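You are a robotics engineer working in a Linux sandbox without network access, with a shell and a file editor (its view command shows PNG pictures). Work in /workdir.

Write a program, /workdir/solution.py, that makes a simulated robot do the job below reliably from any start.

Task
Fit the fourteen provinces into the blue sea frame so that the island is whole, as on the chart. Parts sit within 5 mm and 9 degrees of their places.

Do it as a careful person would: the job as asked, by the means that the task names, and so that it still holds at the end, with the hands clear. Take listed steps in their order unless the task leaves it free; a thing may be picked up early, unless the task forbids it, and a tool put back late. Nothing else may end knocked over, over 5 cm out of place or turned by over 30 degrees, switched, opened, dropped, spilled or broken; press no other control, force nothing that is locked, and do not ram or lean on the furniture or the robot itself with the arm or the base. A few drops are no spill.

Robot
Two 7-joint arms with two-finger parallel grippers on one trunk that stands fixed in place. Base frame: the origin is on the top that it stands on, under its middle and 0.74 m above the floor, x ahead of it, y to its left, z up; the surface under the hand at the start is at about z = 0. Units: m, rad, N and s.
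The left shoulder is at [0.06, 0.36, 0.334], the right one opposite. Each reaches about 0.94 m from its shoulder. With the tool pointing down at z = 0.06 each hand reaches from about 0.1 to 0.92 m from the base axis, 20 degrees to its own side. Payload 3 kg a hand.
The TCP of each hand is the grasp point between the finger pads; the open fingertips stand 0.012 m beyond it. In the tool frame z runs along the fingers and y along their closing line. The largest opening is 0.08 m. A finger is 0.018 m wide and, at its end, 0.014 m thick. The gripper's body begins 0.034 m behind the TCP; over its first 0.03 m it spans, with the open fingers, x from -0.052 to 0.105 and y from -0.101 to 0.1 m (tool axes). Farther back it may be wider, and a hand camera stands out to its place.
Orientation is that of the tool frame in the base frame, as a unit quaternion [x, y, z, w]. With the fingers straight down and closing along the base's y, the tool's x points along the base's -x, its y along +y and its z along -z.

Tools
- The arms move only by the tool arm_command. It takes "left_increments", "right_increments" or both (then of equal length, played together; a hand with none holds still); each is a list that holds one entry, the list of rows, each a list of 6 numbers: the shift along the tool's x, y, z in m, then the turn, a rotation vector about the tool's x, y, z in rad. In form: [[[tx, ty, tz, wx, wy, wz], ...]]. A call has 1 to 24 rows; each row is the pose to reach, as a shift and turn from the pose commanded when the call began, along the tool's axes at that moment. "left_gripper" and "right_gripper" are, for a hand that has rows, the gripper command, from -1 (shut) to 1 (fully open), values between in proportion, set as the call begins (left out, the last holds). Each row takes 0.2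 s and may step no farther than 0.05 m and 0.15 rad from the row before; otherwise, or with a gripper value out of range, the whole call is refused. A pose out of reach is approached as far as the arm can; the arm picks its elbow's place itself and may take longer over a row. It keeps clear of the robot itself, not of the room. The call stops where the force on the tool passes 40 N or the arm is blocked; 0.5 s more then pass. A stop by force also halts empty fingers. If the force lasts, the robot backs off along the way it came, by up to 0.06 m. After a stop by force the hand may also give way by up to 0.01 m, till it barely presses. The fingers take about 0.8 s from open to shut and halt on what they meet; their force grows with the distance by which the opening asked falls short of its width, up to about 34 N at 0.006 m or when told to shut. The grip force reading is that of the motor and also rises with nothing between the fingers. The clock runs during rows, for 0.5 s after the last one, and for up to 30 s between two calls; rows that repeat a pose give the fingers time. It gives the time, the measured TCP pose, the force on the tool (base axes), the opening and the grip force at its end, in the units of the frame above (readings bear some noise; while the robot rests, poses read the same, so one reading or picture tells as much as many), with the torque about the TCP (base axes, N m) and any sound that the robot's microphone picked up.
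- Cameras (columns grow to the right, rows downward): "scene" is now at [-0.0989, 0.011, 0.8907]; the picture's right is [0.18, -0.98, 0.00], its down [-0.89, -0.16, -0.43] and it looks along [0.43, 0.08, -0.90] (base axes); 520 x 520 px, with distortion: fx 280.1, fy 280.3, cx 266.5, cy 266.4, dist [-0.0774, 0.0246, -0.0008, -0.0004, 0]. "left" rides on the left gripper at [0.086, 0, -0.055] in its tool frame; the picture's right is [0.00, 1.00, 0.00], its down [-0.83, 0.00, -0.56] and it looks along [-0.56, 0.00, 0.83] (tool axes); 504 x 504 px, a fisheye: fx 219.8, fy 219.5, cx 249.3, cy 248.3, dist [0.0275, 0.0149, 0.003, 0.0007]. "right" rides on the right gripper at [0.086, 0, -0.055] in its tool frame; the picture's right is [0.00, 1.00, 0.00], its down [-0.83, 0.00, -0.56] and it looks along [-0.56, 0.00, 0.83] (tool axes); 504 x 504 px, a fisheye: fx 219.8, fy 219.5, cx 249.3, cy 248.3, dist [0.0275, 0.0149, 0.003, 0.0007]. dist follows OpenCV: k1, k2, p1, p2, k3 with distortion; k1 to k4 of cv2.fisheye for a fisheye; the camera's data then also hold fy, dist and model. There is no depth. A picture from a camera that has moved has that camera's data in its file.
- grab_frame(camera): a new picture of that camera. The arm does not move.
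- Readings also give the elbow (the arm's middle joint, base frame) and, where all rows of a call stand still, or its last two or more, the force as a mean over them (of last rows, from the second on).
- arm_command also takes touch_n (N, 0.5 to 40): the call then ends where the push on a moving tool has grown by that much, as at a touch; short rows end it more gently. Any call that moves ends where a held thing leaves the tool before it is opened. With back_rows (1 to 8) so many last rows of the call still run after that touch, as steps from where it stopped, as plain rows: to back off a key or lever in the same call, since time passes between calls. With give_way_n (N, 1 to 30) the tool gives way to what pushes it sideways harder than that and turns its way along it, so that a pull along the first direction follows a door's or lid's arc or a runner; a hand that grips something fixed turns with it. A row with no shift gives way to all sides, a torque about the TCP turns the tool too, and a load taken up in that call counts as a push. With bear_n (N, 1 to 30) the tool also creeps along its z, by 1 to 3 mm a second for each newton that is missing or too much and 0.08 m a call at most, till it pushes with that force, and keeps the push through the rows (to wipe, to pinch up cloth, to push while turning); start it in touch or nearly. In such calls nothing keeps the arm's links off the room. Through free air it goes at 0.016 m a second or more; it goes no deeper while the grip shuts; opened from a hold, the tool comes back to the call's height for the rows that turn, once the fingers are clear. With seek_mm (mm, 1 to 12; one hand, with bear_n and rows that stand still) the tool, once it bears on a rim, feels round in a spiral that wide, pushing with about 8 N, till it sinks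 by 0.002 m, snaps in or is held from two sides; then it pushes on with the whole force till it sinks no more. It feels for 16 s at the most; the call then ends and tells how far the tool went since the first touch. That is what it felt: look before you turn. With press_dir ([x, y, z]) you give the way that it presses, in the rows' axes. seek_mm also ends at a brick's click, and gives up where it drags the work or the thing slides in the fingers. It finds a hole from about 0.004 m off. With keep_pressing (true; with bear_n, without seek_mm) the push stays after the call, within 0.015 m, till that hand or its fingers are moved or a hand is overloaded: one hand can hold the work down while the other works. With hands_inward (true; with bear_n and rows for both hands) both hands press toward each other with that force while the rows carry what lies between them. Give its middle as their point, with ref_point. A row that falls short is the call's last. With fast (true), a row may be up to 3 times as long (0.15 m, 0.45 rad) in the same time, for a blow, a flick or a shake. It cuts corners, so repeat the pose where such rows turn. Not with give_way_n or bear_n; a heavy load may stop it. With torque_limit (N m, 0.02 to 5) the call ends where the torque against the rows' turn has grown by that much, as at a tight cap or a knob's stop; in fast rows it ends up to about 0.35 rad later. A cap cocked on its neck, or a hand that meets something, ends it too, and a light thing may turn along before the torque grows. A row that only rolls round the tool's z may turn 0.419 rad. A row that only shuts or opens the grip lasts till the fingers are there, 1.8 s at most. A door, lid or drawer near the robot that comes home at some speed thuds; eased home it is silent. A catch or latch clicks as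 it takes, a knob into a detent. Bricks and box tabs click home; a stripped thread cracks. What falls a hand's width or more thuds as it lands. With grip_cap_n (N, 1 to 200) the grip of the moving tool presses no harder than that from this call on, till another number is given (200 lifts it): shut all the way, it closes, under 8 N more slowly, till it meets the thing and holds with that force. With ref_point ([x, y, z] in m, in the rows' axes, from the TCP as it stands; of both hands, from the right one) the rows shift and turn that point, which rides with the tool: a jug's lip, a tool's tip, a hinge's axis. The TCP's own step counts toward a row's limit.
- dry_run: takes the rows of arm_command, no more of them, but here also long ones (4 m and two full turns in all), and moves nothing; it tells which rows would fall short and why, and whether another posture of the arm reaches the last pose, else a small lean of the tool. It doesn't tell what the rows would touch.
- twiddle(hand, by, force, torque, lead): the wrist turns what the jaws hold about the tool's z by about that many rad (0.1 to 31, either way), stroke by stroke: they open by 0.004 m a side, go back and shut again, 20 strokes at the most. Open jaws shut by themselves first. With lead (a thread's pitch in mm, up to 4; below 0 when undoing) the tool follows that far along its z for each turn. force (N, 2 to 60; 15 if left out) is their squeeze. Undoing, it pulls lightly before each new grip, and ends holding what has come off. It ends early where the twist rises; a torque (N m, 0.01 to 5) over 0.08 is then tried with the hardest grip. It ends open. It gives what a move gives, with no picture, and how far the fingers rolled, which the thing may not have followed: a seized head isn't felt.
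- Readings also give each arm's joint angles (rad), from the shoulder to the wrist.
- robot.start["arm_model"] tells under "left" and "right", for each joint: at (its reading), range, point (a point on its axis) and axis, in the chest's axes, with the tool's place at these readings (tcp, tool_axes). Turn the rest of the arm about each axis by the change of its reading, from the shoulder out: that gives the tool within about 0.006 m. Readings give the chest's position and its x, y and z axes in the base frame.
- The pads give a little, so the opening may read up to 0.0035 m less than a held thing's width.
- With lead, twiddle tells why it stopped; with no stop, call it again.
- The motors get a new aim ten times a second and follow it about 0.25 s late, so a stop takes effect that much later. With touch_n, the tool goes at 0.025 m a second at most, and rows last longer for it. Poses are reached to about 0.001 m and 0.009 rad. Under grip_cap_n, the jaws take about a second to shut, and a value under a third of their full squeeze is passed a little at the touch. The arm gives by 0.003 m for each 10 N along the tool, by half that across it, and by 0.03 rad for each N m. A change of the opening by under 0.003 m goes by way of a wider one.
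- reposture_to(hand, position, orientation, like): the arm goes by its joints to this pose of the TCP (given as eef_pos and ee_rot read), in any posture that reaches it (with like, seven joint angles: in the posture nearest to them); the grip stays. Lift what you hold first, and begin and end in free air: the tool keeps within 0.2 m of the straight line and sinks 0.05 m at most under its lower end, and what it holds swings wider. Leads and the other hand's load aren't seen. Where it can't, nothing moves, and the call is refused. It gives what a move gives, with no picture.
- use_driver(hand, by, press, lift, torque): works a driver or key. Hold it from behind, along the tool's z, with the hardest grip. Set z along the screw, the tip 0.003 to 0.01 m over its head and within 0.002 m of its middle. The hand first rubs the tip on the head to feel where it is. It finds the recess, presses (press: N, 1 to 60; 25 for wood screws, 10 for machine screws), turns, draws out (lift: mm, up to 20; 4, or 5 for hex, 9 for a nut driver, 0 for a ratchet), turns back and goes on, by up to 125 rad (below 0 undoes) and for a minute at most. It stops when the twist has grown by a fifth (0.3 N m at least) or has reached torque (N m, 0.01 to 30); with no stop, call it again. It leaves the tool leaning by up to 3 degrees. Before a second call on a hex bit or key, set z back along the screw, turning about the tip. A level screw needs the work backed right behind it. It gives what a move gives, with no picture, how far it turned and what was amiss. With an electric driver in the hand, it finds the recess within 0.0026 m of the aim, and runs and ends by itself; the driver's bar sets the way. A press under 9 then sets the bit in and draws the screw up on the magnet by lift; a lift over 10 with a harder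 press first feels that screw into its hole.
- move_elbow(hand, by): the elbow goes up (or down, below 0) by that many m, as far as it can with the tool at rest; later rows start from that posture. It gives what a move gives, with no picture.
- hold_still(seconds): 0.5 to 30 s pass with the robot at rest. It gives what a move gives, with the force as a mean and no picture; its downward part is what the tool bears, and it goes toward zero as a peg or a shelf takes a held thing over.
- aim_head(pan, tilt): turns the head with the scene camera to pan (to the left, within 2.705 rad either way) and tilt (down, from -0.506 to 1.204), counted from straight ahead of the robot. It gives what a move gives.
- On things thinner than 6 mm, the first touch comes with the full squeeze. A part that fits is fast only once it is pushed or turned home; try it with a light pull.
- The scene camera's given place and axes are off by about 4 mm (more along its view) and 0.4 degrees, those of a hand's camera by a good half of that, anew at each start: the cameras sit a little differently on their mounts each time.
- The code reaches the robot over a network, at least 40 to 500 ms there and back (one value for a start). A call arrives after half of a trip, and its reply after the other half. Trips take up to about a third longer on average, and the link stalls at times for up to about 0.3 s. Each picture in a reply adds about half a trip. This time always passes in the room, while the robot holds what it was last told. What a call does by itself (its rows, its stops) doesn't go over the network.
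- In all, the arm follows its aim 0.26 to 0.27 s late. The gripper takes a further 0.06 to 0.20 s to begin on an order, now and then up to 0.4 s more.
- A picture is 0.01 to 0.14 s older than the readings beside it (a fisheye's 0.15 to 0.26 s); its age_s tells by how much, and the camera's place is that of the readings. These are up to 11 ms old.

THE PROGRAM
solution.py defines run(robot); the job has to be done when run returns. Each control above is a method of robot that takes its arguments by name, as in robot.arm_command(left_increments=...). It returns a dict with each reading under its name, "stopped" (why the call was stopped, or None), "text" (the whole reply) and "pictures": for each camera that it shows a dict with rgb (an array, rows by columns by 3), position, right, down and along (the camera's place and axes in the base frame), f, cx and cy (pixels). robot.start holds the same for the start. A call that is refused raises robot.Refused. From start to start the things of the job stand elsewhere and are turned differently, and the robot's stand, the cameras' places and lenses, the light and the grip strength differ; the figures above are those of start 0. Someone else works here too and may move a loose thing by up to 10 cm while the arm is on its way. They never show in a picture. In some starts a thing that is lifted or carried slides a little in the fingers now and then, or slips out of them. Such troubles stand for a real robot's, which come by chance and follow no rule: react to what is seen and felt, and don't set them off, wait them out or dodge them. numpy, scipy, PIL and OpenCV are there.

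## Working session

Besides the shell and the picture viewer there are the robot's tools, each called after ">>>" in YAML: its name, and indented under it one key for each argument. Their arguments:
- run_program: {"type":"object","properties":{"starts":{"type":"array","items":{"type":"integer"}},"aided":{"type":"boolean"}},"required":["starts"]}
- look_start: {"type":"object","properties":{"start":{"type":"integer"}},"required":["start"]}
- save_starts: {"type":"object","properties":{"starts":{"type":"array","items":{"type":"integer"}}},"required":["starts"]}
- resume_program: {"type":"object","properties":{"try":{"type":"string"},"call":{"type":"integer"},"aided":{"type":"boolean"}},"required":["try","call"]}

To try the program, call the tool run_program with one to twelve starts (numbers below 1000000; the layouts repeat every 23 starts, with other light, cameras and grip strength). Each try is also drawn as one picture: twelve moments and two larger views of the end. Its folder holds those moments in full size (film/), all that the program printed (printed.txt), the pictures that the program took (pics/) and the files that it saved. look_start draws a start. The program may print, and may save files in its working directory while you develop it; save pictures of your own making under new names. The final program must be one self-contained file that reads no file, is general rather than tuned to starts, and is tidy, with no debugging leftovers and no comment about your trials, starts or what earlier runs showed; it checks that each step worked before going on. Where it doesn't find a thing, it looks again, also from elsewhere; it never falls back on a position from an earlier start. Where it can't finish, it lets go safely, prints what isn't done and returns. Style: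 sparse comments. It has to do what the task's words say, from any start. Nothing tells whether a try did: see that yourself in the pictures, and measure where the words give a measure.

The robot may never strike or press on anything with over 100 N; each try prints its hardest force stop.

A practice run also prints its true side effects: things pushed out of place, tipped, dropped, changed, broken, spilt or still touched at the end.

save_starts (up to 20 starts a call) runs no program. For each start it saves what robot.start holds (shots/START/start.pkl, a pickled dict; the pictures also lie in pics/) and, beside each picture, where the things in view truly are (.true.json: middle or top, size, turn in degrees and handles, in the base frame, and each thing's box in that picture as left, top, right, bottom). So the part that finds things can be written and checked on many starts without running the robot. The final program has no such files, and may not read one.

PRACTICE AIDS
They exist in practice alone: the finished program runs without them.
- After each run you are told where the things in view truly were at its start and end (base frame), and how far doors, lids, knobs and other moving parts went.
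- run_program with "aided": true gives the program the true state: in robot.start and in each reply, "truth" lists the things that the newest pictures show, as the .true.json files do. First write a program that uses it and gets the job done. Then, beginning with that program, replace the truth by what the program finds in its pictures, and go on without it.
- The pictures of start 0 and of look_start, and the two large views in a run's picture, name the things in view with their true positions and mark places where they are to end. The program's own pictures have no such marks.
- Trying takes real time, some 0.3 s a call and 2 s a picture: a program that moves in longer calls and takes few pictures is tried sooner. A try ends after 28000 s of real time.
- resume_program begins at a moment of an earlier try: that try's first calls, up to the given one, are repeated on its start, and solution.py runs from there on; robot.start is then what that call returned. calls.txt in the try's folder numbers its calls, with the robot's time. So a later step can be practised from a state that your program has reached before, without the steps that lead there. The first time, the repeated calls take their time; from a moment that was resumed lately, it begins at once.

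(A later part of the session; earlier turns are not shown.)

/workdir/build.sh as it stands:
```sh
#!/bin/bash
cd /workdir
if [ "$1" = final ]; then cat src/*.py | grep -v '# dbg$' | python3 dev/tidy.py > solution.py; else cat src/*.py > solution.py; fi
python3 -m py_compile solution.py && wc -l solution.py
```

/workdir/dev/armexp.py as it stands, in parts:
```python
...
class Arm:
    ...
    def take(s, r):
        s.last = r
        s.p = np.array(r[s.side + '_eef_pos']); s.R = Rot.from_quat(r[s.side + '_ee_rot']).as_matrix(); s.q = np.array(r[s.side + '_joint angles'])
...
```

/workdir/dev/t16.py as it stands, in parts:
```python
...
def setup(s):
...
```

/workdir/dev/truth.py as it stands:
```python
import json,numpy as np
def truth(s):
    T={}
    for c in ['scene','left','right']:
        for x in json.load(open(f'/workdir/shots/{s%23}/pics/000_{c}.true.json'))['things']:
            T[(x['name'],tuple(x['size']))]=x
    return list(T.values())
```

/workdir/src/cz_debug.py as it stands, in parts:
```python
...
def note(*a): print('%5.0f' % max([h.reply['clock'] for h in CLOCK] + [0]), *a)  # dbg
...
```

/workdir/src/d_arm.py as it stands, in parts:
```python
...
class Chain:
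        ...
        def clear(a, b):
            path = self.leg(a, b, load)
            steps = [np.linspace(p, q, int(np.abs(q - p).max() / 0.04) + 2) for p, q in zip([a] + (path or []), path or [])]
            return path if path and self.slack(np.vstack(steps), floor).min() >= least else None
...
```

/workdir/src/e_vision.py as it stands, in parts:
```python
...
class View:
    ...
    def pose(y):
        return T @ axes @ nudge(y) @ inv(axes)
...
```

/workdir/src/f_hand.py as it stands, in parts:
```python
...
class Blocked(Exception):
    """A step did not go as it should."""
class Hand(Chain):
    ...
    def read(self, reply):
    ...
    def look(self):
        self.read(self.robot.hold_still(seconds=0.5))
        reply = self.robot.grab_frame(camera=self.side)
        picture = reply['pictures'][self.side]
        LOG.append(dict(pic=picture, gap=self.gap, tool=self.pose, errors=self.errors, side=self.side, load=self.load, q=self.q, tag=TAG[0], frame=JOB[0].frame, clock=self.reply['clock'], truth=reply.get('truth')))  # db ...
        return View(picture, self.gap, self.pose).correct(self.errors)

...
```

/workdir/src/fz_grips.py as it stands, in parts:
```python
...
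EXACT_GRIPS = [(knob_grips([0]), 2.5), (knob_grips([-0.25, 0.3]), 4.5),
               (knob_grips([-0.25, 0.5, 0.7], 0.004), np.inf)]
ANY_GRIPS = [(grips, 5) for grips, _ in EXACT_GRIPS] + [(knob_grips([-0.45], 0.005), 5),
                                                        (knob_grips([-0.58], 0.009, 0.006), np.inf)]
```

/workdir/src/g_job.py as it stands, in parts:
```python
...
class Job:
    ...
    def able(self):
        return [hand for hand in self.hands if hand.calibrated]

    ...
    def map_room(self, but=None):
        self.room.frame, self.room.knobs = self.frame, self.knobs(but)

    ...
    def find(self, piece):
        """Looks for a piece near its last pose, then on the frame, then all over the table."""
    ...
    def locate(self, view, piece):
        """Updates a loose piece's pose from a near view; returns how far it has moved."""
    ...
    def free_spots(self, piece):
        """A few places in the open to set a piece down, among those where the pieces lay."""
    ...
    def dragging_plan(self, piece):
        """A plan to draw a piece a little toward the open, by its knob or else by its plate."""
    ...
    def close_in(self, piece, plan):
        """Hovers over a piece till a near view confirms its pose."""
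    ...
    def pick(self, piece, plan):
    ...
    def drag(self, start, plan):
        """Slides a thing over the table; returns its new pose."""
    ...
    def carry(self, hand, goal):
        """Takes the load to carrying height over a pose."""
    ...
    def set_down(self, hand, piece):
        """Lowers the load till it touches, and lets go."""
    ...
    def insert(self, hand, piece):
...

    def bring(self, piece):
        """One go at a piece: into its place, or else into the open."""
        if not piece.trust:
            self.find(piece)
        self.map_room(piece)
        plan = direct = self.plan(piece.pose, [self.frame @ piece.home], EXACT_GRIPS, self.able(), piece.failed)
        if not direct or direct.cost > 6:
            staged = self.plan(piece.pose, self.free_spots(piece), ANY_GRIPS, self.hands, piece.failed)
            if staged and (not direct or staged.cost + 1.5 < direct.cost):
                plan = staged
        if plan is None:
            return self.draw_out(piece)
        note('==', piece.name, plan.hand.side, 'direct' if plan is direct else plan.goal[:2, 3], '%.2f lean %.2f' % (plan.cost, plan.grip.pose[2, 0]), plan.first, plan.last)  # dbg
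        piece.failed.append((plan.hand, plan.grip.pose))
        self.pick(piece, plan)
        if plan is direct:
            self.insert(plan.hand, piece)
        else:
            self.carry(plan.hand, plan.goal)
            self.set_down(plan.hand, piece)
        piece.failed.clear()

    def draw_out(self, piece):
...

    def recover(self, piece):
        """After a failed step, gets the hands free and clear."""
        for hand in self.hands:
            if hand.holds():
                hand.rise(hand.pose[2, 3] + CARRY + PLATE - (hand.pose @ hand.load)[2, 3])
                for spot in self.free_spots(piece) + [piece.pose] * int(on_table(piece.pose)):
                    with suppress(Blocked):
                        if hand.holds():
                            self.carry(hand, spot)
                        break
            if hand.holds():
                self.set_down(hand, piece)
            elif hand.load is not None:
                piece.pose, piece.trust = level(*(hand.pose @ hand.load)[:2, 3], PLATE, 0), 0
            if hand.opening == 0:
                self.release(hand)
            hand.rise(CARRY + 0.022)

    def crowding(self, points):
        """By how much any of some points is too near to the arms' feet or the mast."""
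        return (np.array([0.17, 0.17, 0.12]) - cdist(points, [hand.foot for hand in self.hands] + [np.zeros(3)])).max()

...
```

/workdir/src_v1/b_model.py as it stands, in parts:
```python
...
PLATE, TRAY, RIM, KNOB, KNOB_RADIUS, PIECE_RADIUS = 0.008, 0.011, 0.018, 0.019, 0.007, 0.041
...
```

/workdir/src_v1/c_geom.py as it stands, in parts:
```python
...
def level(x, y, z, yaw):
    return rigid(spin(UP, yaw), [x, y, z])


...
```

```bash
cd /workdir && python3 - <<'E'
p='/workdir/src/g_job.py'; s=open(p).read()
a=s.index("    def bring(self, piece):"); b=s.index("    def recover(self, piece):")
s=s[:a]+'''    def draw_out(self, piece, plan):
        note('== drag', piece.name, plan.hand.side, plan.goal[:2, 3], '%.2f lean %.2f width %.3f' % (plan.cost, plan.grip.pose[2, 0], plan.grip.width), plan.first)  # dbg
        self.close_in(piece, plan)
        piece.pose = self.drag(piece.pose, plan)
        self.locate(plan.hand.look(), piece)

    def bring(self, piece):
        """One go at a piece: into its place, or else to where it is easier to take."""
        if not piece.trust:
            self.find(piece)
        self.map_room(piece)
        plan = direct = self.plan(piece.pose, [self.frame @ piece.home], EXACT_GRIPS, self.able(), piece.failed)
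        slide = None
        if not direct or direct.cost > 6:
            slide = self.crowding(piece.pose[None, :3, 3]) > 0 and self.dragging_plan(piece)
            staged = slide or self.plan(piece.pose, self.free_spots(piece), ANY_GRIPS, self.hands, piece.failed)
            if staged and (not direct or staged.cost + 1.5 < direct.cost):
                plan = staged
        if plan is None:
            raise Blocked('it is out of reach')
        if plan is not slide: note('==', piece.name, plan.hand.side, 'direct' if plan is direct else plan.goal[:2, 3], '%.2f lean %.2f' % (plan.cost, plan.grip.pose[2, 0]), plan.first, plan.last)  # dbg
        piece.failed.append((plan.hand, plan.grip.pose))
        if plan is slide:
            self.draw_out(piece, plan)
        elif plan is direct:
            self.pick(piece, plan)
            self.insert(plan.hand, piece)
        else:
            self.pick(piece, plan)
            self.carry(plan.hand, plan.goal)
            self.set_down(plan.hand, piece)
        piece.failed.clear()

'''+s[b:]
open(p,'w').write(s)
E
./build.sh; cat > dev/t15.py <<'E'
exec(open('/workdir/dev/t16.py').read().rsplit('if __name__',1)[0])
for s in map(int,sys.argv[1:]):
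    job=setup(s)
    for h in job.hands: h.calibrated=True
    if s==11:
        job.frame=level(.160,.163,RIM,np.pi); job.pieces[10].pose=level(.083,.558,PLATE,np.radians(-116))
    out=[];t=time.time()
    for p in job.pieces:
        if p.pose is None: p.seat=p.home; continue
        job.map_room(p); o=''
        for k in range(5):
            plan=direct=job.plan(p.pose,[job.frame@p.home],EXACT_GRIPS,job.hands); slide=None
            if not direct or direct.cost>6:
                slide = job.crowding(p.pose[None, :3, 3]) > 0 and job.dragging_plan(p)
                staged = slide or job.plan(p.pose, job.free_spots(p), ANY_GRIPS, job.hands)
                if staged and (not direct or staged.cost + 1.5 < direct.cost): plan = staged
            if plan is None: o+='NONE!!!'; break
            o+='%s%.1f/%.1f'%(plan.hand.side[0],plan.cost,plan.grip.pose[2,0])
            if plan is direct: break
            o+='[%s %s %s %s->%s]'%(p.name,'DRAG' if plan is slide else 'stage',direct and '%.1f'%direct.cost,p.pose[:2,3].round(2),plan.goal[:2,3].round(2)); p.pose=plan.goal
        out.append(o); p.seat=p.home
    print(s,'%.0fs'%(time.time()-t),' '.join(out),flush=True)
E
(OMP_NUM_THREADS=1 python3 dev/t15.py $(seq 0 2 22) > /tmp/a.txt &  OMP_NUM_THREADS=1 python3 dev/t15.py $(seq 1 2 22) > /tmp/b.txt; wait); cat /tmp/a.txt /tmp/b.txt | sort -n
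```

```text
1424 solution.py
0 8s l1.7/0.0 l2.1/0.0 l1.7/0.0 r5.5/-0.2 r1.6/0.0 l2.1/0.0 l2.3/0.0 l1.9/0.0 r1.9/-0.2 r1.2/0.0 r2.0/0.0 r1.4/0.0 r2.9/-0.2 l4.2/0.6
1 21s r2.0/0.0 r2.2/0.0 l2.9/-0.2 l5.1/0.5 r1.3/0.0 r3.5/0.0 l3.7/0.5 l3.9/0.6[northern green DRAG 6.0 [0.16 0.47]->[0.19 0.5 ]]l4.5/0.6 l3.5/0.3 l4.1/0.3 l4.8/0.6 l4.7/0.6 l3.5/0.3 l5.5/0.6
2 8s l1.6/0.0 r1.4/0.0 l1.7/0.0 r1.4/0.0 r2.1/0.0 l4.7/-0.2 l2.0/0.0 r2.1/-0.2 r2.2/-0.2 l2.3/0.0 l2.4/0.3 r1.3/0.0 r2.6/-0.2 l1.8/0.3
3 10s r3.0/0.5 r2.5/0.3 r2.1/0.3 l2.3/0.0 r2.4/0.0 l1.8/0.0 l4.9/-0.2 l1.7/0.0 r1.8/0.0 r2.4/-0.2 l2.2/0.3 l1.7/0.0 l2.3/0.0 r2.0/0.0
4 13s l5.7/0.3 l2.8/0.0 r2.8/-0.2 l3.9/0.3 l2.8/0.0 l1.8/0.3 l2.1/0.3 l2.2/0.0 l2.1/0.0 l4.2/-0.2 l3.1/-0.2 l2.5/0.3 l4.7/0.6 l2.4/0.0
5 5s l2.6/-0.2 l1.4/0.0 l2.1/0.0 r2.3/0.0 r2.0/0.0 l4.7/0.5 l2.0/0.0 r2.3/0.0 r2.0/0.0 r1.9/0.0 r4.1/-0.2 l2.1/0.0 l2.0/0.0 l2.1/0.0
6 7s l2.7/0.0 l3.8/0.0 l5.4/-0.4[eastern green DRAG None [ 0.07 -0.22]->[ 0.08 -0.18]]l2.4/0.0 l2.1/0.0 l1.3/0.0 l2.3/0.0 l2.0/0.0 r6.1/-0.4[northern green DRAG None [0.12 0.24]->[0.14 0.2 ]]r1.8/0.0 r1.4/0.0 l2.3/0.0 r1.7/0.0 r1.8/0.0 r2.1/0.0 l2.6/0.3
7 11s r6.3/-0.4[south-east teal DRAG None [0.1  0.23]->[0.12 0.2 ]]r2.1/0.0 r1.5/0.0 r2.4/0.0 l3.8/0.3 l5.0/-0.2 r1.6/0.0 l3.5/0.0 l3.2/0.3 l2.4/0.0 l2.5/0.3 l4.0/0.3 l2.5/0.3 l7.9/-0.2 l3.4/0.0
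8 8s l1.8/-0.2 l5.7/-0.2 l1.4/0.0 l2.1/0.0 r2.4/0.0 l1.5/0.0 r1.7/0.0 l2.2/0.0 r1.8/0.0 l1.6/0.0 l2.5/0.0 l3.3/0.3 r2.3/0.3 l5.7/-0.4[south-west pink stage None [0.68 0.29]->[ 0.22 -0.14]]l2.0/0.0
9 10s r2.4/0.3 r2.6/-0.2 l1.9/0.0 r1.9/0.0 l1.5/0.0 l1.6/0.0 r1.6/0.0 l2.6/0.3 r1.9/0.0 l5.8/0.6[inland red stage None [0.63 0.33]->[0.36 0.32]]r2.0/0.0 r5.7/-0.2 l2.3/0.0 l1.8/0.0 l2.6/0.0
10 8s l1.5/0.0 l1.8/0.0 l2.0/-0.2 l2.0/0.0 r1.9/0.0 r2.7/0.0 l4.5/0.5 r2.2/0.3 r1.7/0.0 l1.7/0.0 l3.5/0.0 l2.0/0.0 l2.1/0.0 r1.3/0.0
11 31s r3.8/0.0 r2.5/0.0 r2.2/0.3 l2.0/0.0[southern red stage 6.1 [0.56 0.62]->[0.26 0.  ]]r2.8/-0.2 r2.4/-0.2 r1.9/0.0 l4.5/0.6 l11.5/-0.4[northern green DRAG None [0.1  0.48]->[0.13 0.5 ]]l3.5/0.6[northern green DRAG 6.0 [0.13 0.5 ]->[0.15 0.53]]l4.4/0.5 l2.5/0.3 l3.6/0.3 l4.1/0.6 l3.8/0.3 r2.0/0.0 l3.1/0.3
12 16s r1.6/0.0 r1.4/0.0 l2.9/0.0 l2.1/0.0 r2.6/0.0 r2.4/0.0 l2.4/0.0 r4.4/-0.2 l2.9/0.3 l3.4/0.3 l4.8/0.5 l3.8/0.3 r4.3/-0.2 l3.8/0.3[south-west pink stage 6.3 [0.57 0.51]->[0.38 0.12]]r0.9/0.0
13 10s r3.9/0.3 l1.7/0.0 l2.1/0.0 l1.4/0.0 r2.1/0.0 l1.0/0.0 l4.9/-0.2 r3.7/-0.4[northern green DRAG 8.5 [0.17 0.27]->[0.2  0.25]]r2.3/0.0 r1.5/0.0 r1.9/0.0 r2.8/0.3 l2.2/0.0 l2.6/-0.2 r2.0/0.0
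14 5s r2.8/0.0 l1.8/0.0 l2.4/0.0 r1.8/0.0 r2.0/0.0 l1.3/0.0 l1.7/0.0 l2.4/0.0 r1.9/0.0 r2.5/-0.2 r2.2/0.0 r1.6/0.0 l2.0/0.0 r2.1/0.0
15 10s l1.4/0.0 l1.8/0.0 l5.8/-0.5[eastern green DRAG None [ 0.16 -0.27]->[ 0.19 -0.25]]l1.8/-0.2 l1.8/0.0 l3.5/-0.2 r1.8/0.3 r2.2/0.0 r4.4/-0.2[northern green DRAG 6.4 [0.14 0.24]->[0.17 0.21]]r2.1/0.0 r1.8/0.0 r2.2/0.0 r2.0/0.0 l2.5/0.3 l2.9/-0.2 l2.6/0.0
16 6s l3.0/0.0 l1.9/0.0 l1.0/0.0 l2.0/0.0 r2.0/0.0 l5.4/0.6 r1.7/0.0 r2.3/0.0 r1.5/0.0 l1.8/0.0 r2.1/0.0 l2.0/0.3 l2.3/0.3 r1.7/0.0
17 28s l2.3/0.0 r2.6/0.0 l5.0/-0.4[eastern green stage 8.5 [ 0.04 -0.19]->[ 0.4  -0.28]]l2.6/-0.2 r2.4/0.0 r2.6/0.3 l2.0/0.0 l2.0/0.0 r2.2/0.0 r2.2/0.0 l2.8/0.0 r8.2/-0.5[southern orange DRAG None [0.06 0.24]->[0.07 0.2 ]]r3.8/-0.2 l2.0/0.0 l1.9/0.0 l2.5/0.0
18 8s r2.1/0.0 l1.5/0.0 l4.0/-0.4[eastern green DRAG 6.4 [ 0.14 -0.24]->[ 0.17 -0.21]]l1.7/0.0 r1.8/0.0 r1.6/0.0 l1.5/0.0 r1.5/0.0 r4.3/-0.4[northern green DRAG None [0.18 0.3 ]->[0.22 0.29]]r3.0/-0.2 l2.8/0.0 l2.3/0.3 r1.2/0.0 l2.8/0.0 l3.5/0.0
19 20s l4.7/0.6 r4.3/0.3 r3.6/-0.2 l3.0/0.0 r2.1/0.0 l2.9/0.3 l3.1/0.0 l2.4/0.3 l1.8/0.3 l1.8/0.3 l2.7/0.0 l2.1/0.0 l3.5/0.5 l2.1/0.0
20 12s l1.3/0.0 l1.4/0.0 l2.4/0.3 l2.7/0.3 r1.7/0.0 l2.3/0.0 l2.1/0.0 r1.4/0.0 r1.1/0.0 r1.8/0.0 r2.7/0.0 l2.2/0.0 l2.7/0.0 l3.9/0.5
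21 21s r4.9/-0.2 r1.0/0.0 r2.6/0.3 l2.6/0.3 r1.9/0.0 r1.3/0.0 l2.5/0.3 l4.2/0.6 l3.6/-0.2 l2.1/0.3 l2.6/0.3 l2.0/0.3 l3.4/0.5 l3.7/0.3
22 9s r2.1/0.3 l1.8/0.0 l4.9/-0.2 r2.2/0.0 l1.3/0.0 l2.3/0.0 r1.6/0.0 r3.6/-0.2 r2.5/0.3 l2.4/0.0 l3.4/0.3 r5.3/-0.4[western purple DRAG None [0.07 0.22]->[0.08 0.18]]r2.7/0.0 l3.0/0.3 l2.1/0.3
```

>>> run_program:
  starts: [11,17,7,8]
  aided: true

```text
start 11: the program ran to its end; ended at 860 s after 572 calls; force stops 0; side effects: none; picture: runs/015_start11/film.png
truly, at the start (base frame, m): blue sea frame middle [0.146, 0.194, 0.009], turned -178.0 degrees; yellow province piece middle [0.338, 0.458, 0.014], turned -152.0 degrees; green province piece middle [0.099, 0.471, 0.014], turned 0.0 degrees; pink province piece middle [0.457, -0.024, 0.014], turned 120.0 degrees; orange province piece middle [0.354, -0.1, 0.014], turned -158.0 degrees; purple province piece middle [0.4, 0.657, 0.014], turned -88.0 degrees; red province piece middle [0.583, 0.711, 0.014], turned 146.0 degrees; teal province piece middle [0.219, 0.51, 0.014], turned -3.0 degrees; yellow province piece middle [0.366, 0.098, 0.014], turned -178.0 degrees; green province piece middle [0.25, -0.047, 0.014], turned 172.0 degrees; pink province piece middle [0.477, 0.423, 0.014], turned -106.0 degrees; red province piece middle [0.562, 0.615, 0.014], turned -60.0 degrees; purple province piece middle [0.456, 0.088, 0.014], turned -68.0 degrees; teal province piece middle [0.396, 0.182, 0.014], turned -57.0 degrees; island chart middle [0.651, 0.293, 0.133], turned -90.0 degrees; lighthouse lantern middle [0.408, -0.236, 0.011], turned 180.0 degrees
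truly, at the end (base frame, m): blue sea frame middle [0.161, 0.163, 0.009], turned -180.0 degrees; yellow province piece middle [0.207, 0.103, 0.025], turned 180.0 degrees; green province piece middle [0.153, 0.112, 0.025], turned -180.0 degrees; pink province piece middle [0.096, 0.103, 0.025], turned 179.0 degrees; orange province piece middle [0.251, 0.152, 0.025], turned 180.0 degrees; purple province piece middle [0.201, 0.187, 0.025], turned 180.0 degrees; red province piece middle [0.199, 0.145, 0.025], turned 180.0 degrees; teal province piece middle [0.151, 0.168, 0.025], turned -180.0 degrees; yellow province piece middle [0.122, 0.144, 0.025], turned -180.0 degrees; green province piece middle [0.067, 0.142, 0.025], turned -180.0 degrees; pink province piece middle [0.253, 0.207, 0.025], turned 180.0 degrees; orange province piece middle [0.195, 0.222, 0.025], turned -180.0 degrees; red province piece middle [0.145, 0.22, 0.025], turned -180.0 degrees; purple province piece middle [0.104, 0.196, 0.025], turned 180.0 degrees; teal province piece middle [0.059, 0.197, 0.025], turned 180.0 degrees
00 0.00 -0.57]
  824     seat western orange     0.42 [0.65 1.50 0.00 | 0.00 0.00 -0.01] [1.96 1.05 0.00 | 0.00 0.00 -0.62]
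  824     seat south-west pink    0.68 [-0.08 0.25 0.00 | 0.00 0.00 -0.04] [-0.40 0.28 0.00 | 0.00 0.00 -0.90]
  844   frame share 0.87 moved [-0.51 0.48 0.00 | 0.00 0.00 -0.11]
  853   frame share 0.91 moved [0.16 -0.25 0.00 | 0.00 0.00 0.03]
  853 inspect south-east teal    [0.863 0.77 ] [1.03 -0.35 0.00 | 0.00 0.00 -0.14] [1.41 -0.47 0.00 | 0.00 0.00 -0.11] [0.92 0.84 0.00 | 0.00 0.00 -0.17]
  853 inspect eastern purple     [0.899 0.871] [-0.37 -0.52 0.00 | 0.00 0.00 -0.35] [0.01 -0.59 0.00 | 0.00 0.00 -0.14] [-0.11 -0.67 0.00 | 0.00 0.00 -0.07]
  853 inspect eastern green      [0.899 0.585] [0.95 -0.31 0.00 | 0.00 0.00 0.41] [1.30 -0.49 0.00 | 0.00 0.00 0.22] [0.53 -0.34 0.00 | 0.00 0.00 0.17]
  853 inspect southern red       [0.871 0.871] [0.87 -0.21 0.00 | 0.00 0.00 0.08] [1.12 -0.13 0.00 | 0.00 0.00 0.24] [1.06 -0.28 0.00 | 0.00 0.00 0.60]
  853 inspect north-east pink    [0.885 0.623] [0.74 -0.43 0.00 | 0.00 0.00 -1.28] [1.00 -0.40 0.00 | 0.00 0.00 -1.44] [0.34 -0.32 0.00 | 0.00 0.00 -1.24]
  853 inspect inland yellow      [0.837 0.825] [1.48 0.59 0.00 | 0.00 0.00 0.28] [1.58 0.28 0.00 | 0.00 0.00 0.04] [1.35 0.20 0.00 | 0.00 0.00 0.37]
  853 inspect inland teal        [0.837 0.822] [0.82 -0.13 0.00 | 0.00 0.00 0.62] [1.02 -0.26 0.00 | 0.00 0.00 0.46] [0.68 -0.12 0.00 | 0.00 0.00 0.57]
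  853 inspect northern green     [0.835 0.856] [1.61 0.47 0.00 | 0.00 0.00 -0.25] [1.84 0.37 0.00 | 0.00 0.00 -0.25] [1.86 0.33 0.00 | 0.00 0.00 0.01]
  853 inspect north-west yellow  [0.814 0.811] [0.59 0.62 0.00 | 0.00 0.00 -0.39] [0.85 0.40 0.00 | 0.00 0.00 -0.35] [0.51 0.69 0.00 | 0.00 0.00 -0.38]
  853 inspect inland red         [0.81  0.759] [0.95 1.21 0.00 | 0.00 0.00 0.27] [1.74 1.38 0.00 | 0.00 0.00 -0.10] [0.88 1.49 0.00 | 0.00 0.00 -0.12]
  853 inspect southern orange    [0.828 0.884] [0.42 0.40 0.00 | 0.00 0.00 0.12] [0.32 -0.39 0.00 | 0.00 0.00 -0.23] [0.93 0.04 0.00 | 0.00 0.00 0.05]
  853 inspect western purple     [0.814 0.871] [2.08 0.28 0.00 | 0.00 0.00 0.08] [1.95 0.18 0.00 | 0.00 0.00 -0.33] [1.78 0.20 0.00 | 0.00 0.00 -0.57]
  853 inspect western orange     [0.679 0.849] [1.42 0.36 0.00 | 0.00 0.00 -1.72] [1.90 0.39 0.00 | 0.00 0.00 -1.08] [0.65 1.50 0.00 | 0.00 0.00 -0.01]
  853 inspect south-west pink    [0.494 0.798] [0.65 0.64 0.00 | 0.00 0.00 -1.05] [0.52 0.55 0.00 | 0.00 0.00 -0.58] [-0.40 0.28 0.00 | 0.00 0.00 -0.90]

start 17: the program ran to its end; ended at 772 s after 587 calls; force stops 0; side effects: none; picture: runs/015_start17/film.png
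truly, at the start (base frame, m): blue sea frame middle [0.255, -0.021, 0.009], turned -171.0 degrees; yellow province piece middle [0.375, 0.287, 0.014], turned -149.0 degrees; green province piece middle [0.259, 0.187, 0.014], turned -64.0 degrees; pink province piece middle [0.558, -0.32, 0.014], turned 115.0 degrees; orange province piece middle [0.226, -0.246, 0.014], turned -2.0 degrees; purple province piece middle [0.471, 0.139, 0.014], turned -91.0 degrees; red province piece middle [0.395, 0.435, 0.014], turned 78.0 degrees; teal province piece middle [0.47, -0.084, 0.014], turned -2.0 degrees; yellow province piece middle [0.309, -0.311, 0.014], turned -173.0 degrees; green province piece middle [0.036, -0.186, 0.014], turned 15.0 degrees; pink province piece middle [0.578, 0.291, 0.014], turned 91.0 degrees; orange province piece middle [0.059, 0.239, 0.014], turned 78.0 degrees; red province piece middle [0.474, 0.269, 0.014], turned -52.0 degrees; purple province piece middle [0.444, -0.263, 0.014], turned 19.0 degrees; teal province piece middle [0.319, -0.197, 0.014], turned -68.0 degrees; island chart middle [0.632, 0.0, 0.133], turned -92.0 degrees
truly, at the end (base frame, m): blue sea frame middle [0.255, -0.021, 0.009], turned -171.0 degrees; yellow province piece middle [0.31, -0.073, 0.025], turned -172.0 degrees; green province piece middle [0.256, -0.073, 0.025], turned -171.0 degrees; pink province piece middle [0.2, -0.091, 0.025], turned -171.0 degrees; orange province piece middle [0.345, -0.017, 0.025], turned -172.0 degrees; purple province piece middle [0.289, 0.01, 0.025], turned -170.0 degrees; red province piece middle [0.294, -0.033, 0.025], turned -172.0 degrees; teal province piece middle [0.243, -0.017, 0.025], turned -170.0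 degrees; yellow province piece middle [0.219, -0.045, 0.025], turned -170.0 degrees; green province piece middle [0.165, -0.057, 0.025], turned -171.0 degrees; pink province piece middle [0.338, 0.037, 0.025], turned -171.0 degrees; orange province piece middle [0.278, 0.043, 0.025], turned -171.0 degrees; red province piece middle [0.23, 0.033, 0.025], turned -171.0 degrees; purple province piece middle [0.192, 0.003, 0.025], turned -171.0 degrees; teal province piece middle [0.148, -0.004, 0.025], turned -171.0 degrees
0.00 0.04]
  754     seat western orange     0.88 [1.10 1.53 0.00 | 0.00 0.00 -0.95] [1.21 1.45 0.00 | 0.00 0.00 -1.07]
  754     seat south-west pink    0.74 [-0.02 -0.07 0.00 | 0.00 0.00 -0.07] [0.59 0.10 0.00 | 0.00 0.00 -0.11]
  759   frame share 0.92 moved [-0.03 0.25 0.00 | 0.00 0.00 0.08]
  763   frame share 0.93 moved [0.09 0.10 0.00 | 0.00 0.00 -0.02]
  763 inspect south-east teal    [0.898 0.778] [1.26 -0.35 0.00 | 0.00 0.00 0.21] [1.44 -0.51 0.00 | 0.00 0.00 0.17] [0.91 0.44 0.00 | 0.00 0.00 -0.12]
  763 inspect eastern purple     [0.867 0.824] [0.50 -0.63 0.00 | 0.00 0.00 -0.47] [0.68 -0.69 0.00 | 0.00 0.00 -0.37] [0.33 -0.47 0.00 | 0.00 0.00 0.02]
  763 inspect eastern green      [0.88  0.536] [1.04 -0.14 0.00 | 0.00 0.00 0.18] [1.16 -0.23 0.00 | 0.00 0.00 0.08] [0.80 -0.07 0.00 | 0.00 0.00 0.23]
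  763 inspect southern red       [0.878 0.868] [1.14 -0.16 0.00 | 0.00 0.00 -0.62] [1.19 -0.18 0.00 | 0.00 0.00 -0.54] [1.28 -0.39 0.00 | 0.00 0.00 0.10]
  763 inspect north-east pink    [0.901 0.661] [0.82 -0.01 0.00 | 0.00 0.00 -0.95] [0.80 -0.16 0.00 | 0.00 0.00 -0.33] [0.72 -0.20 0.00 | 0.00 0.00 -0.97]
  763 inspect inland yellow      [0.836 0.824] [1.45 -0.29 0.00 | 0.00 0.00 0.21] [1.62 -0.13 0.00 | 0.00 0.00 0.03] [1.76 -0.33 0.00 | 0.00 0.00 0.61]
  763 inspect inland teal        [0.816 0.814] [1.72 -0.61 0.00 | 0.00 0.00 1.09] [1.33 -0.23 0.00 | 0.00 0.00 0.82] [1.73 -0.80 0.00 | 0.00 0.00 0.96]
  763 inspect northern green     [0.85  0.814] [1.55 0.36 0.00 | 0.00 0.00 -0.70] [1.44 0.32 0.00 | 0.00 0.00 -0.64] [1.56 0.06 0.00 | 0.00 0.00 -0.82]
  763 inspect north-west yellow  [0.704 0.829] [1.04 0.49 0.00 | 0.00 0.00 -0.74] [0.97 0.46 0.00 | 0.00 0.00 -0.45] [0.92 0.64 0.00 | 0.00 0.00 -0.87]
  763 inspect inland red         [0.797 0.779] [1.13 1.44 0.00 | 0.00 0.00 -0.70] [1.30 1.43 0.00 | 0.00 0.00 -0.51] [1.39 1.54 0.00 | 0.00 0.00 -0.54]
  763 inspect southern orange    [0.872 0.873] [0.63 -1.12 0.00 | 0.00 0.00 -0.57] [0.51 -0.26 0.00 | 0.00 0.00 -0.36] [1.08 -0.38 0.00 | 0.00 0.00 0.01]
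  763 inspect western purple     [0.843 0.848] [2.87 -0.74 0.00 | 0.00 0.00 0.48] [2.53 -0.67 0.00 | 0.00 0.00 0.32] [2.46 -0.74 0.00 | 0.00 0.00 0.04]
  763 inspect western orange     [0.624 0.831] [1.60 0.42 0.00 | 0.00 0.00 -1.22] [2.02 1.00 0.00 | 0.00 0.00 -3.25] [1.21 1.45 0.00 | 0.00 0.00 -1.07]
  763 inspect south-west pink    [0.789 0.801] [0.61 0.50 0.00 | 0.00 0.00 -0.23] [0.34 0.40 0.00 | 0.00 0.00 -0.26] [0.59 0.10 0.00 | 0.00 0.00 -0.11]

start 7: the program ran to its end; ended at 61 s after 34 calls; force stops 0; side effects: none; picture: runs/015_start7/film.png
truly, at the start (base frame, m): blue sea frame middle [0.337, 0.39, 0.009], turned -90.0 degrees; yellow province piece middle [0.341, 0.68, 0.014], turned -157.0 degrees; green province piece middle [0.145, 0.572, 0.014], turned -61.0 degrees; pink province piece middle [0.623, 0.119, 0.014], turned 81.0 degrees; orange province piece middle [0.174, 0.442, 0.014], turned 49.0 degrees; purple province piece middle [0.476, 0.647, 0.014], turned -9.0 degrees; red province piece middle [0.27, 0.8, 0.014], turned 57.0 degrees; teal province piece middle [0.491, 0.395, 0.014], turned -12.0 degrees; yellow province piece middle [0.287, 0.127, 0.014], turned -119.0 degrees; green province piece middle [0.175, 0.065, 0.014], turned -169.0 degrees; pink province piece middle [0.488, 0.544, 0.014], turned 98.0 degrees; orange province piece middle [0.371, 0.824, 0.014], turned -156.0 degrees; red province piece middle [0.385, 0.592, 0.014], turned -128.0 degrees; purple province piece middle [0.434, 0.154, 0.014], turned 5.0 degrees; teal province piece middle [0.095, 0.233, 0.014], turned 34.0 degrees; lighthouse lantern middle [0.408, -0.136, 0.011], turned 180.0 degrees
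truly, at the end (base frame, m): blue sea frame middle [0.337, 0.39, 0.009], turned -90.0 degrees; yellow province piece middle [0.341, 0.68, 0.014], turned -157.0 degrees; green province piece middle [0.145, 0.572, 0.014], turned -61.0 degrees; pink province piece middle [0.623, 0.119, 0.014], turned 81.0 degrees; orange province piece middle [0.174, 0.442, 0.014], turned 49.0 degrees; purple province piece middle [0.476, 0.647, 0.014], turned -9.0 degrees; teal province piece middle [0.491, 0.395, 0.014], turned -12.0 degrees; yellow province piece middle [0.287, 0.127, 0.014], turned -119.0 degrees; green province piece middle [0.175, 0.065, 0.014], turned -169.0 degrees; pink province piece middle [0.488, 0.544, 0.014], turned 98.0 degrees; orange province piece middle [0.371, 0.824, 0.014], turned -156.0 degrees; red province piece middle [0.385, 0.592, 0.014], turned -128.0 degrees; purple province piece middle [0.434, 0.154, 0.014], turned 5.0 degrees; teal province piece middle [0.095, 0.233, 0.014], turned 34.0 degrees; island chart middle [0.644, 0.414, 0.133], turned -90.0 degrees
    7   seen north-west yellow [0.338 0.677] -157 0.57
    7   seen northern green [0.145 0.572] -61 0.72
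    7   seen western orange [0.175 0.435] 49 0.63
    7   seen southern orange [0.366 0.825] -154 0.40
    7   seen southern red [0.387 0.588] -126 0.58
    7   seen inland red [0.267 0.802] 57 0.52
   12 chart [0.552 0.415] -90.68754935415699 0.6362342238426208
   12   seen north-east pink [0.625 0.116] 81 0.78
   12   seen south-west pink [0.494 0.539] 97 0.42
   12   seen eastern purple [0.443 0.152] 5 0.69
   12   seen inland teal [0.494 0.388] -12 0.50
   21 survey (0.36, 0.25) [0.273 0.203 0.4  ]
   21 frame [0.342 0.389] -90.07546791023724
   21   seen inland yellow [0.292 0.126] -120 0.74
   21   seen eastern green [0.18  0.071] -169 0.81
   21   seen western orange [0.183 0.438] 49 0.79
   21   seen southern red [0.392 0.59 ] -128 0.58
   21   seen south-east teal [0.102 0.234] 34 0.57
   39 survey (0.36, 0.52) [0.272 0.473 0.4  ]
   39   seen south-west pink [0.489 0.543] 98 0.59
   39   seen southern orange [0.365 0.828] -155 0.41
   39   seen western purple [0.474 0.649] -9 0.44
   39   seen southern red [0.386 0.591] -128 0.67
   39   seen south-east teal [0.092 0.228] 34 0.60
   39   seen inland teal [0.491 0.388] -12 0.67
Stopped: the frame is not in view
Not done: the south-east teal province is not in its place.
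Not done: the eastern purple province is not in its place.
Not done: the eastern green province is not in its place.
Not done: the southern red province is not in its place.
Not done: the north-east pink province is not in its place.
Not done: the inland yellow province is not in its place.
Not done: the inland teal province is not in its place.
Not done: the northern green province is not in its place.
Not done: the north-west yellow province is not in its place.
Not done: the inland red province is not in its place.
Not done: the southern orange province is not in its place.
Not done: the western purple province is not in its place.
Not done: the western orange province is not in its place.
Not done: the south-west pink province is not in its place.

start 8: the program ran to its end; ended at 699 s after 586 calls; force stops 0; side effects: none; picture: runs/015_start8/film.png
truly, at the start (base frame, m): blue sea frame middle [0.371, -0.045, 0.009], turned -79.0 degrees; yellow province piece middle [0.352, 0.311, 0.014], turned -152.0 degrees; green province piece middle [0.181, 0.009, 0.014], turned -78.0 degrees; pink province piece middle [0.491, -0.379, 0.014], turned 62.0 degrees; orange province piece middle [0.369, -0.411, 0.014], turned 178.0 degrees; purple province piece middle [0.291, 0.412, 0.014], turned 55.0 degrees; red province piece middle [0.543, 0.335, 0.014], turned 15.0 degrees; teal province piece middle [0.431, 0.169, 0.014], turned -96.0 degrees; yellow province piece middle [0.434, -0.284, 0.014], turned -171.0 degrees; green province piece middle [0.144, -0.177, 0.014], turned 43.0 degrees; pink province piece middle [0.677, 0.292, 0.014], turned 86.0 degrees; orange province piece middle [0.444, 0.4, 0.014], turned -155.0 degrees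; red province piece middle [0.441, 0.281, 0.014], turned 0.0 degrees; purple province piece middle [0.2, -0.364, 0.014], turned 45.0 degrees; teal province piece middle [0.218, -0.266, 0.014], turned -99.0 degrees; island chart middle [0.612, -0.061, 0.133], turned -90.0 degrees
truly, at the end (base frame, m): blue sea frame middle [0.371, -0.045, 0.009], turned -80.0 degrees; yellow province piece middle [0.421, 0.011, 0.025], turned -81.0 degrees; green province piece middle [0.422, -0.043, 0.025], turned -80.0 degrees; pink province piece middle [0.441, -0.098, 0.025], turned -80.0 degrees; orange province piece middle [0.365, 0.046, 0.025], turned -80.0 degrees; purple province piece middle [0.34, -0.011, 0.025], turned -81.0 degrees; red province piece middle [0.382, -0.005, 0.025], turned -81.0 degrees; teal province piece middle [0.367, -0.057, 0.025], turned -79.0 degrees; yellow province piece middle [0.396, -0.08, 0.025], turned -81.0 degrees; green province piece middle [0.408, -0.134, 0.025], turned -80.0 degrees; pink province piece middle [0.311, 0.038, 0.025], turned -79.0 degrees; orange province piece middle [0.306, -0.023, 0.025], turned -79.0 degrees; red province piece middle [0.317, -0.071, 0.025], turned -79.0 degrees; purple province piece middle [0.348, -0.108, 0.025], turned -80.0 degrees; teal province piece middle [0.355, -0.152, 0.025], turned -80.0 degrees
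00 0.59]
  682     seat western orange     0.79 [0.67 1.11 0.00 | 0.00 0.00 -0.47] [1.64 1.18 0.00 | 0.00 0.00 -0.94]
  682     seat south-west pink    0.73 [0.77 -0.56 0.00 | 0.00 0.00 0.12] [0.36 0.02 0.00 | 0.00 0.00 0.54]
  686   frame share 0.93 moved [-0.21 0.84 0.00 | 0.00 0.00 -0.04]
  690   frame share 0.96 moved [-0.39 0.36 0.00 | 0.00 0.00 0.09]
  690 inspect south-east teal    [0.499 0.4  ] [1.43 -0.38 0.00 | 0.00 0.00 0.27] [1.11 -0.83 0.00 | 0.00 0.00 0.39] [0.81 -0.95 0.00 | 0.00 0.00 0.08]
  690 inspect eastern purple     [0.824 0.744] [0.49 -0.72 0.00 | 0.00 0.00 -0.10] [0.15 -0.63 0.00 | 0.00 0.00 -0.27] [0.28 -0.76 0.00 | 0.00 0.00 0.17]
  690 inspect eastern green      [0.521 0.841] [1.05 -0.60 0.00 | 0.00 0.00 0.27] [0.91 -0.64 0.00 | 0.00 0.00 0.10] [1.07 -0.76 0.00 | 0.00 0.00 -0.65]
  690 inspect southern red       [0.856 0.781] [1.19 0.03 0.00 | 0.00 0.00 -1.30] [0.82 -0.21 0.00 | 0.00 0.00 0.39] [1.16 -0.31 0.00 | 0.00 0.00 0.97]
  690 inspect north-east pink    [0.647 0.88 ] [0.77 -0.83 0.00 | 0.00 0.00 -1.56] [0.75 -0.76 0.00 | 0.00 0.00 -1.15] [1.10 -0.54 0.00 | 0.00 0.00 -1.07]
  690 inspect inland yellow      [0.822 0.827] [1.38 0.06 0.00 | 0.00 0.00 -0.89] [1.53 0.49 0.00 | 0.00 0.00 -1.66] [1.62 0.07 0.00 | 0.00 0.00 -1.07]
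  690 inspect inland teal        [0.83  0.799] [1.99 -0.61 0.00 | 0.00 0.00 0.60] [1.84 -0.70 0.00 | 0.00 0.00 0.59] [2.00 -0.77 0.00 | 0.00 0.00 0.74]
  690 inspect northern green     [0.848 0.86 ] [1.24 -0.12 0.00 | 0.00 0.00 -0.73] [1.22 -0.01 0.00 | 0.00 0.00 -0.86] [1.22 -0.71 0.00 | 0.00 0.00 -1.04]
  690 inspect north-west yellow  [0.829 0.85 ] [1.17 0.53 0.00 | 0.00 0.00 -0.86] [0.95 0.57 0.00 | 0.00 0.00 -0.70] [0.87 0.66 0.00 | 0.00 0.00 -0.87]
  690 inspect inland red         [0.811 0.803] [1.52 1.16 0.00 | 0.00 0.00 -0.85] [1.01 1.14 0.00 | 0.00 0.00 -1.04] [1.22 1.25 0.00 | 0.00 0.00 -0.95]
  690 inspect southern orange    [0.847 0.722] [0.07 -0.43 0.00 | 0.00 0.00 -0.54] [-0.32 -0.52 0.00 | 0.00 0.00 -0.47] [0.90 -0.10 0.00 | 0.00 0.00 -0.52]
  690 inspect western purple     [0.868 0.824] [2.58 -0.28 0.00 | 0.00 0.00 -1.07] [2.40 -0.31 0.00 | 0.00 0.00 -0.93] [2.10 0.46 0.00 | 0.00 0.00 0.59]
  690 inspect western orange     [0.879 0.872] [1.24 0.41 0.00 | 0.00 0.00 -0.45] [1.31 0.02 0.00 | 0.00 0.00 -0.76] [1.64 1.18 0.00 | 0.00 0.00 -0.94]
  690 inspect south-west pink    [0.816 0.82 ] [0.27 0.23 0.00 | 0.00 0.00 0.19] [-0.01 0.22 0.00 | 0.00 0.00 -0.17] [0.36 0.02 0.00 | 0.00 0.00 0.54]
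```

```bash
cd /workdir; python3 dev/rep.py runs/015_start{11,17,8}; cat dev/v1.py dev/lib.py; ls runs/015_start7/pics
```

```text
##### runs/015_start11
retries [0, 0, 0, 0, 0, 0, 0, 0, 0, 0, 0, 0, 0, 0]
   53 calibrated right 4 [   1.919    1.121    0.551    1.273   -2.907    1.968    0.153 -248.325   80.285] [0.146 0.195] -178.34445789446303
   85 calibrated left 2 [  1.987   2.244  -0.504   3.51   -1.878  -1.551   0.801 -47.256 -54.456] [0.146 0.195] -178.2357705907013
   85 free frame (array([ 0.015, -0.035]), 'right', np.float64(0.5802237357211457), array([-0.132, -0.03 ,  0.007]))
  440 == drag northern green left [0.132 0.495] 11.60 lean -0.43 width 0.050 [-1.986  0.522  0.664  2.686  2.728 -0.519  0.668]
  470 == drag northern green left [0.151 0.529] 3.79 lean 0.64 width 0.014 [-1.042  0.011 -0.039  2.99  -0.004  0.841 -0.002]
  525 OTHER left [ 0.924  0.001 -0.181  2.892 -0.378  0.709 -0.217] [ 0.414  0.002  0.33   2.889 -0.377  0.712 -0.213] [0.03  0.031]
  527 OTHER left [ 1.029  0.017  0.016  2.87  -0.445  0.709 -0.248] [ 0.56   0.019  0.48   2.868 -0.457  0.716 -0.239] [0.035 0.036]
end: 14 seen, worst 2.3 mm 1.0 deg, z 0.0..0.0 clock 852.7
##### runs/015_start17
retries [0, 0, 0, 0, 0, 0, 0, 0, 0, 0, 0, 0, 0, 0]
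  115 calibrated right 4 [   0.853   -1.493   -0.379    4.503    1.972    2.094   -0.336 -233.84  -117.379] [ 0.255 -0.021] -170.60959429842455
  148 calibrated left 4 [  0.337   0.713   3.529   0.696  -1.16   -0.711   0.605 -99.802 -18.081] [ 0.254 -0.021] -170.71330668854645
  213 == eastern green left [ 0.4  -0.28] 4.83 lean -0.43 [ 0.342  1.035  1.045  2.247 -1.689  0.436  0.517] [ 0.372  1.146  0.761  1.577 -0.505  0.509 -0.946]
  256   set down [ 0.4   -0.281  0.008]
  568 == drag southern orange right [0.075 0.203] 8.23 lean -0.55 width 0.014 [ 0.181  1.487  1.27   2.205 -2.19   0.906  1.012]
  661 BLOCKED it is not where it was
end: 14 seen, worst 3.2 mm 1.0 deg, z 0.0..0.0 clock 763.1
##### runs/015_start8
retries [0, 0, 0, 0, 0, 0, 0, 0, 0, 0, 0, 0, 0, 0]
   54 calibrated left 4 [   1.589    0.041   -1.209    2.176    0.675    2.832    1.219 -248.203   74.756] [ 0.371 -0.045] -79.87231543553656
   86 calibrated right 4 [  1.237   1.2    -1.304  -1.551   0.655   0.69    2.127 -98.536  24.93 ] [ 0.371 -0.046] -79.54195577861272
  107 BLOCKED it is not where it was
  518 BLOCKED the left arm has no room
  529   set down [ 0.22  -0.14   0.008]
  601 == south-west pink left [ 0.22 -0.14] 5.66 lean -0.43 [-1.019  1.203  1.181  2.069 -1.914  0.923  1.397] [-0.205  1.427  1.171  2.34  -2.143  0.884  0.954]
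  643   set down [ 0.221 -0.139  0.009]
end: 14 seen, worst 2.7 mm 1.0 deg, z 0.0..0.0 clock 690.1
# v1.py RUN clock,clock..: views with the fitted frame and load
exec(open('/workdir/dev/rep.py').read().rsplit('if __name__',1)[0])
from PIL import Image
L=pickle.load(open(sys.argv[1]+'/log.pkl','rb')); ims=[]
for c in map(float,sys.argv[2].split(',')):
    e=min(L,key=lambda e:abs(e['clock']-c)); v=View(e['pic'],e['gap'],e['tool']).correct(e['errors']); k=1.6
    im=cv2.resize(e['pic']['rgb'],None,fx=k,fy=k,interpolation=cv2.INTER_CUBIC)
    def dots(shape,T,col):
        for q in v.edges(shape,T,2)[1]: cv2.circle(im,np.int32(((q+.5)*k-.5)*16),14,col,-1,cv2.LINE_AA,4)
    F,P=state(e); s=''
    if e['frame'] is not None:
        T,sh=fit([v],FRAME,e['frame']); dots(FRAME,T,(255,0,255)); s+='frame %.2f %s'%(sh,T[:2,3]*1e3)+(' true %s'%(F[:2,3]*1e3) if F is not None else '')
    if e['load'] is not None and len(e['tag'])>1:
        p=[p for p in PIECES if p.name==e['tag'][1]][0]; T,sh=fit([v],p,e['tool']@e['load'],[0.002,0.002,0,0,0,0.05]); dots(p,T,(255,255,255)); s+=' load %.2f match %.2f'%(sh,v.match(p,[T],0.002)[1])
    print(e['clock'],e['tag'],e['side'],s); ims.append(im[40:700])
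Image.fromarray(np.vstack([np.hstack(ims[i:i+2]) for i in range(0,len(ims),2)])).save('dev/m0.png')
import sys,os,pickle,time; sys.path.insert(0,'/workdir/dev')
for _f in sorted(os.listdir('/workdir/src')):
    if _f.endswith('.py'): exec(compile(open('/workdir/src/'+_f).read(),_f,'exec'))
from truth import truth
np.set_printoptions(precision=4, suppress=True, linewidth=190)
PIECES=[Piece(*p) for p in PROVINCES]
def size_of(p): return np.ptp(p.outlines[0],axis=0)
def true_pose(x):
    p=min([p for p in PIECES if p.name.split()[-1]==x['name'].split()[0]],key=lambda p:np.abs(size_of(p)+.0008-x['size'][:2]).sum())
    o=p.outlines[0]; mid=(o.max(0)+o.min(0))/2
    return p,level(*x['centre'][:2],x['centre'][2]-0.006,np.radians(x['yaw']))@level(-mid[0],-mid[1],0,0)
PAL=np.array([(150,110,60),(128,128,128),(0,200,255),(255,255,0),(0,160,0),(255,150,200),(255,120,0),(130,0,200),(255,0,0),(0,130,120)],np.uint8)
def show(v): return np.hstack([np.clip(v.rgb*(0.5+0.5*v.clear[...,None]),0,255).astype(np.uint8),PAL[v.labels]*v.clear[...,None]])
def draw(v,im,shape,T,k=1,col=(255,255,255)):
    for o in shape.outlines:
        P=np.vstack([np.linspace(a,b,6) for a,b in zip(o,np.roll(o,-1,0))])
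        cv2.polylines(im,[np.int32(((v.project(apply(T,np.c_[P,0*P[:,0]]))+.5)*k-.5)*16)],True,col,1,cv2.LINE_AA,4)
def tool_of(r,side): return rigid(Rotation.from_quat(r[side+'_ee_rot']).as_matrix(),r[side+'_eef_pos'])
000_left.json
000_left.png
000_right.json
000_right.png
000_scene.json
000_scene.png
007_left.json
007_left.png
010_right.json
010_right.png
015_right.json
015_right.png
026_left.json
026_left.png
031_left.json
031_left.png
035_left.json
035_left.png
038_left.json
038_left.png
043_left.json
043_left.png
```

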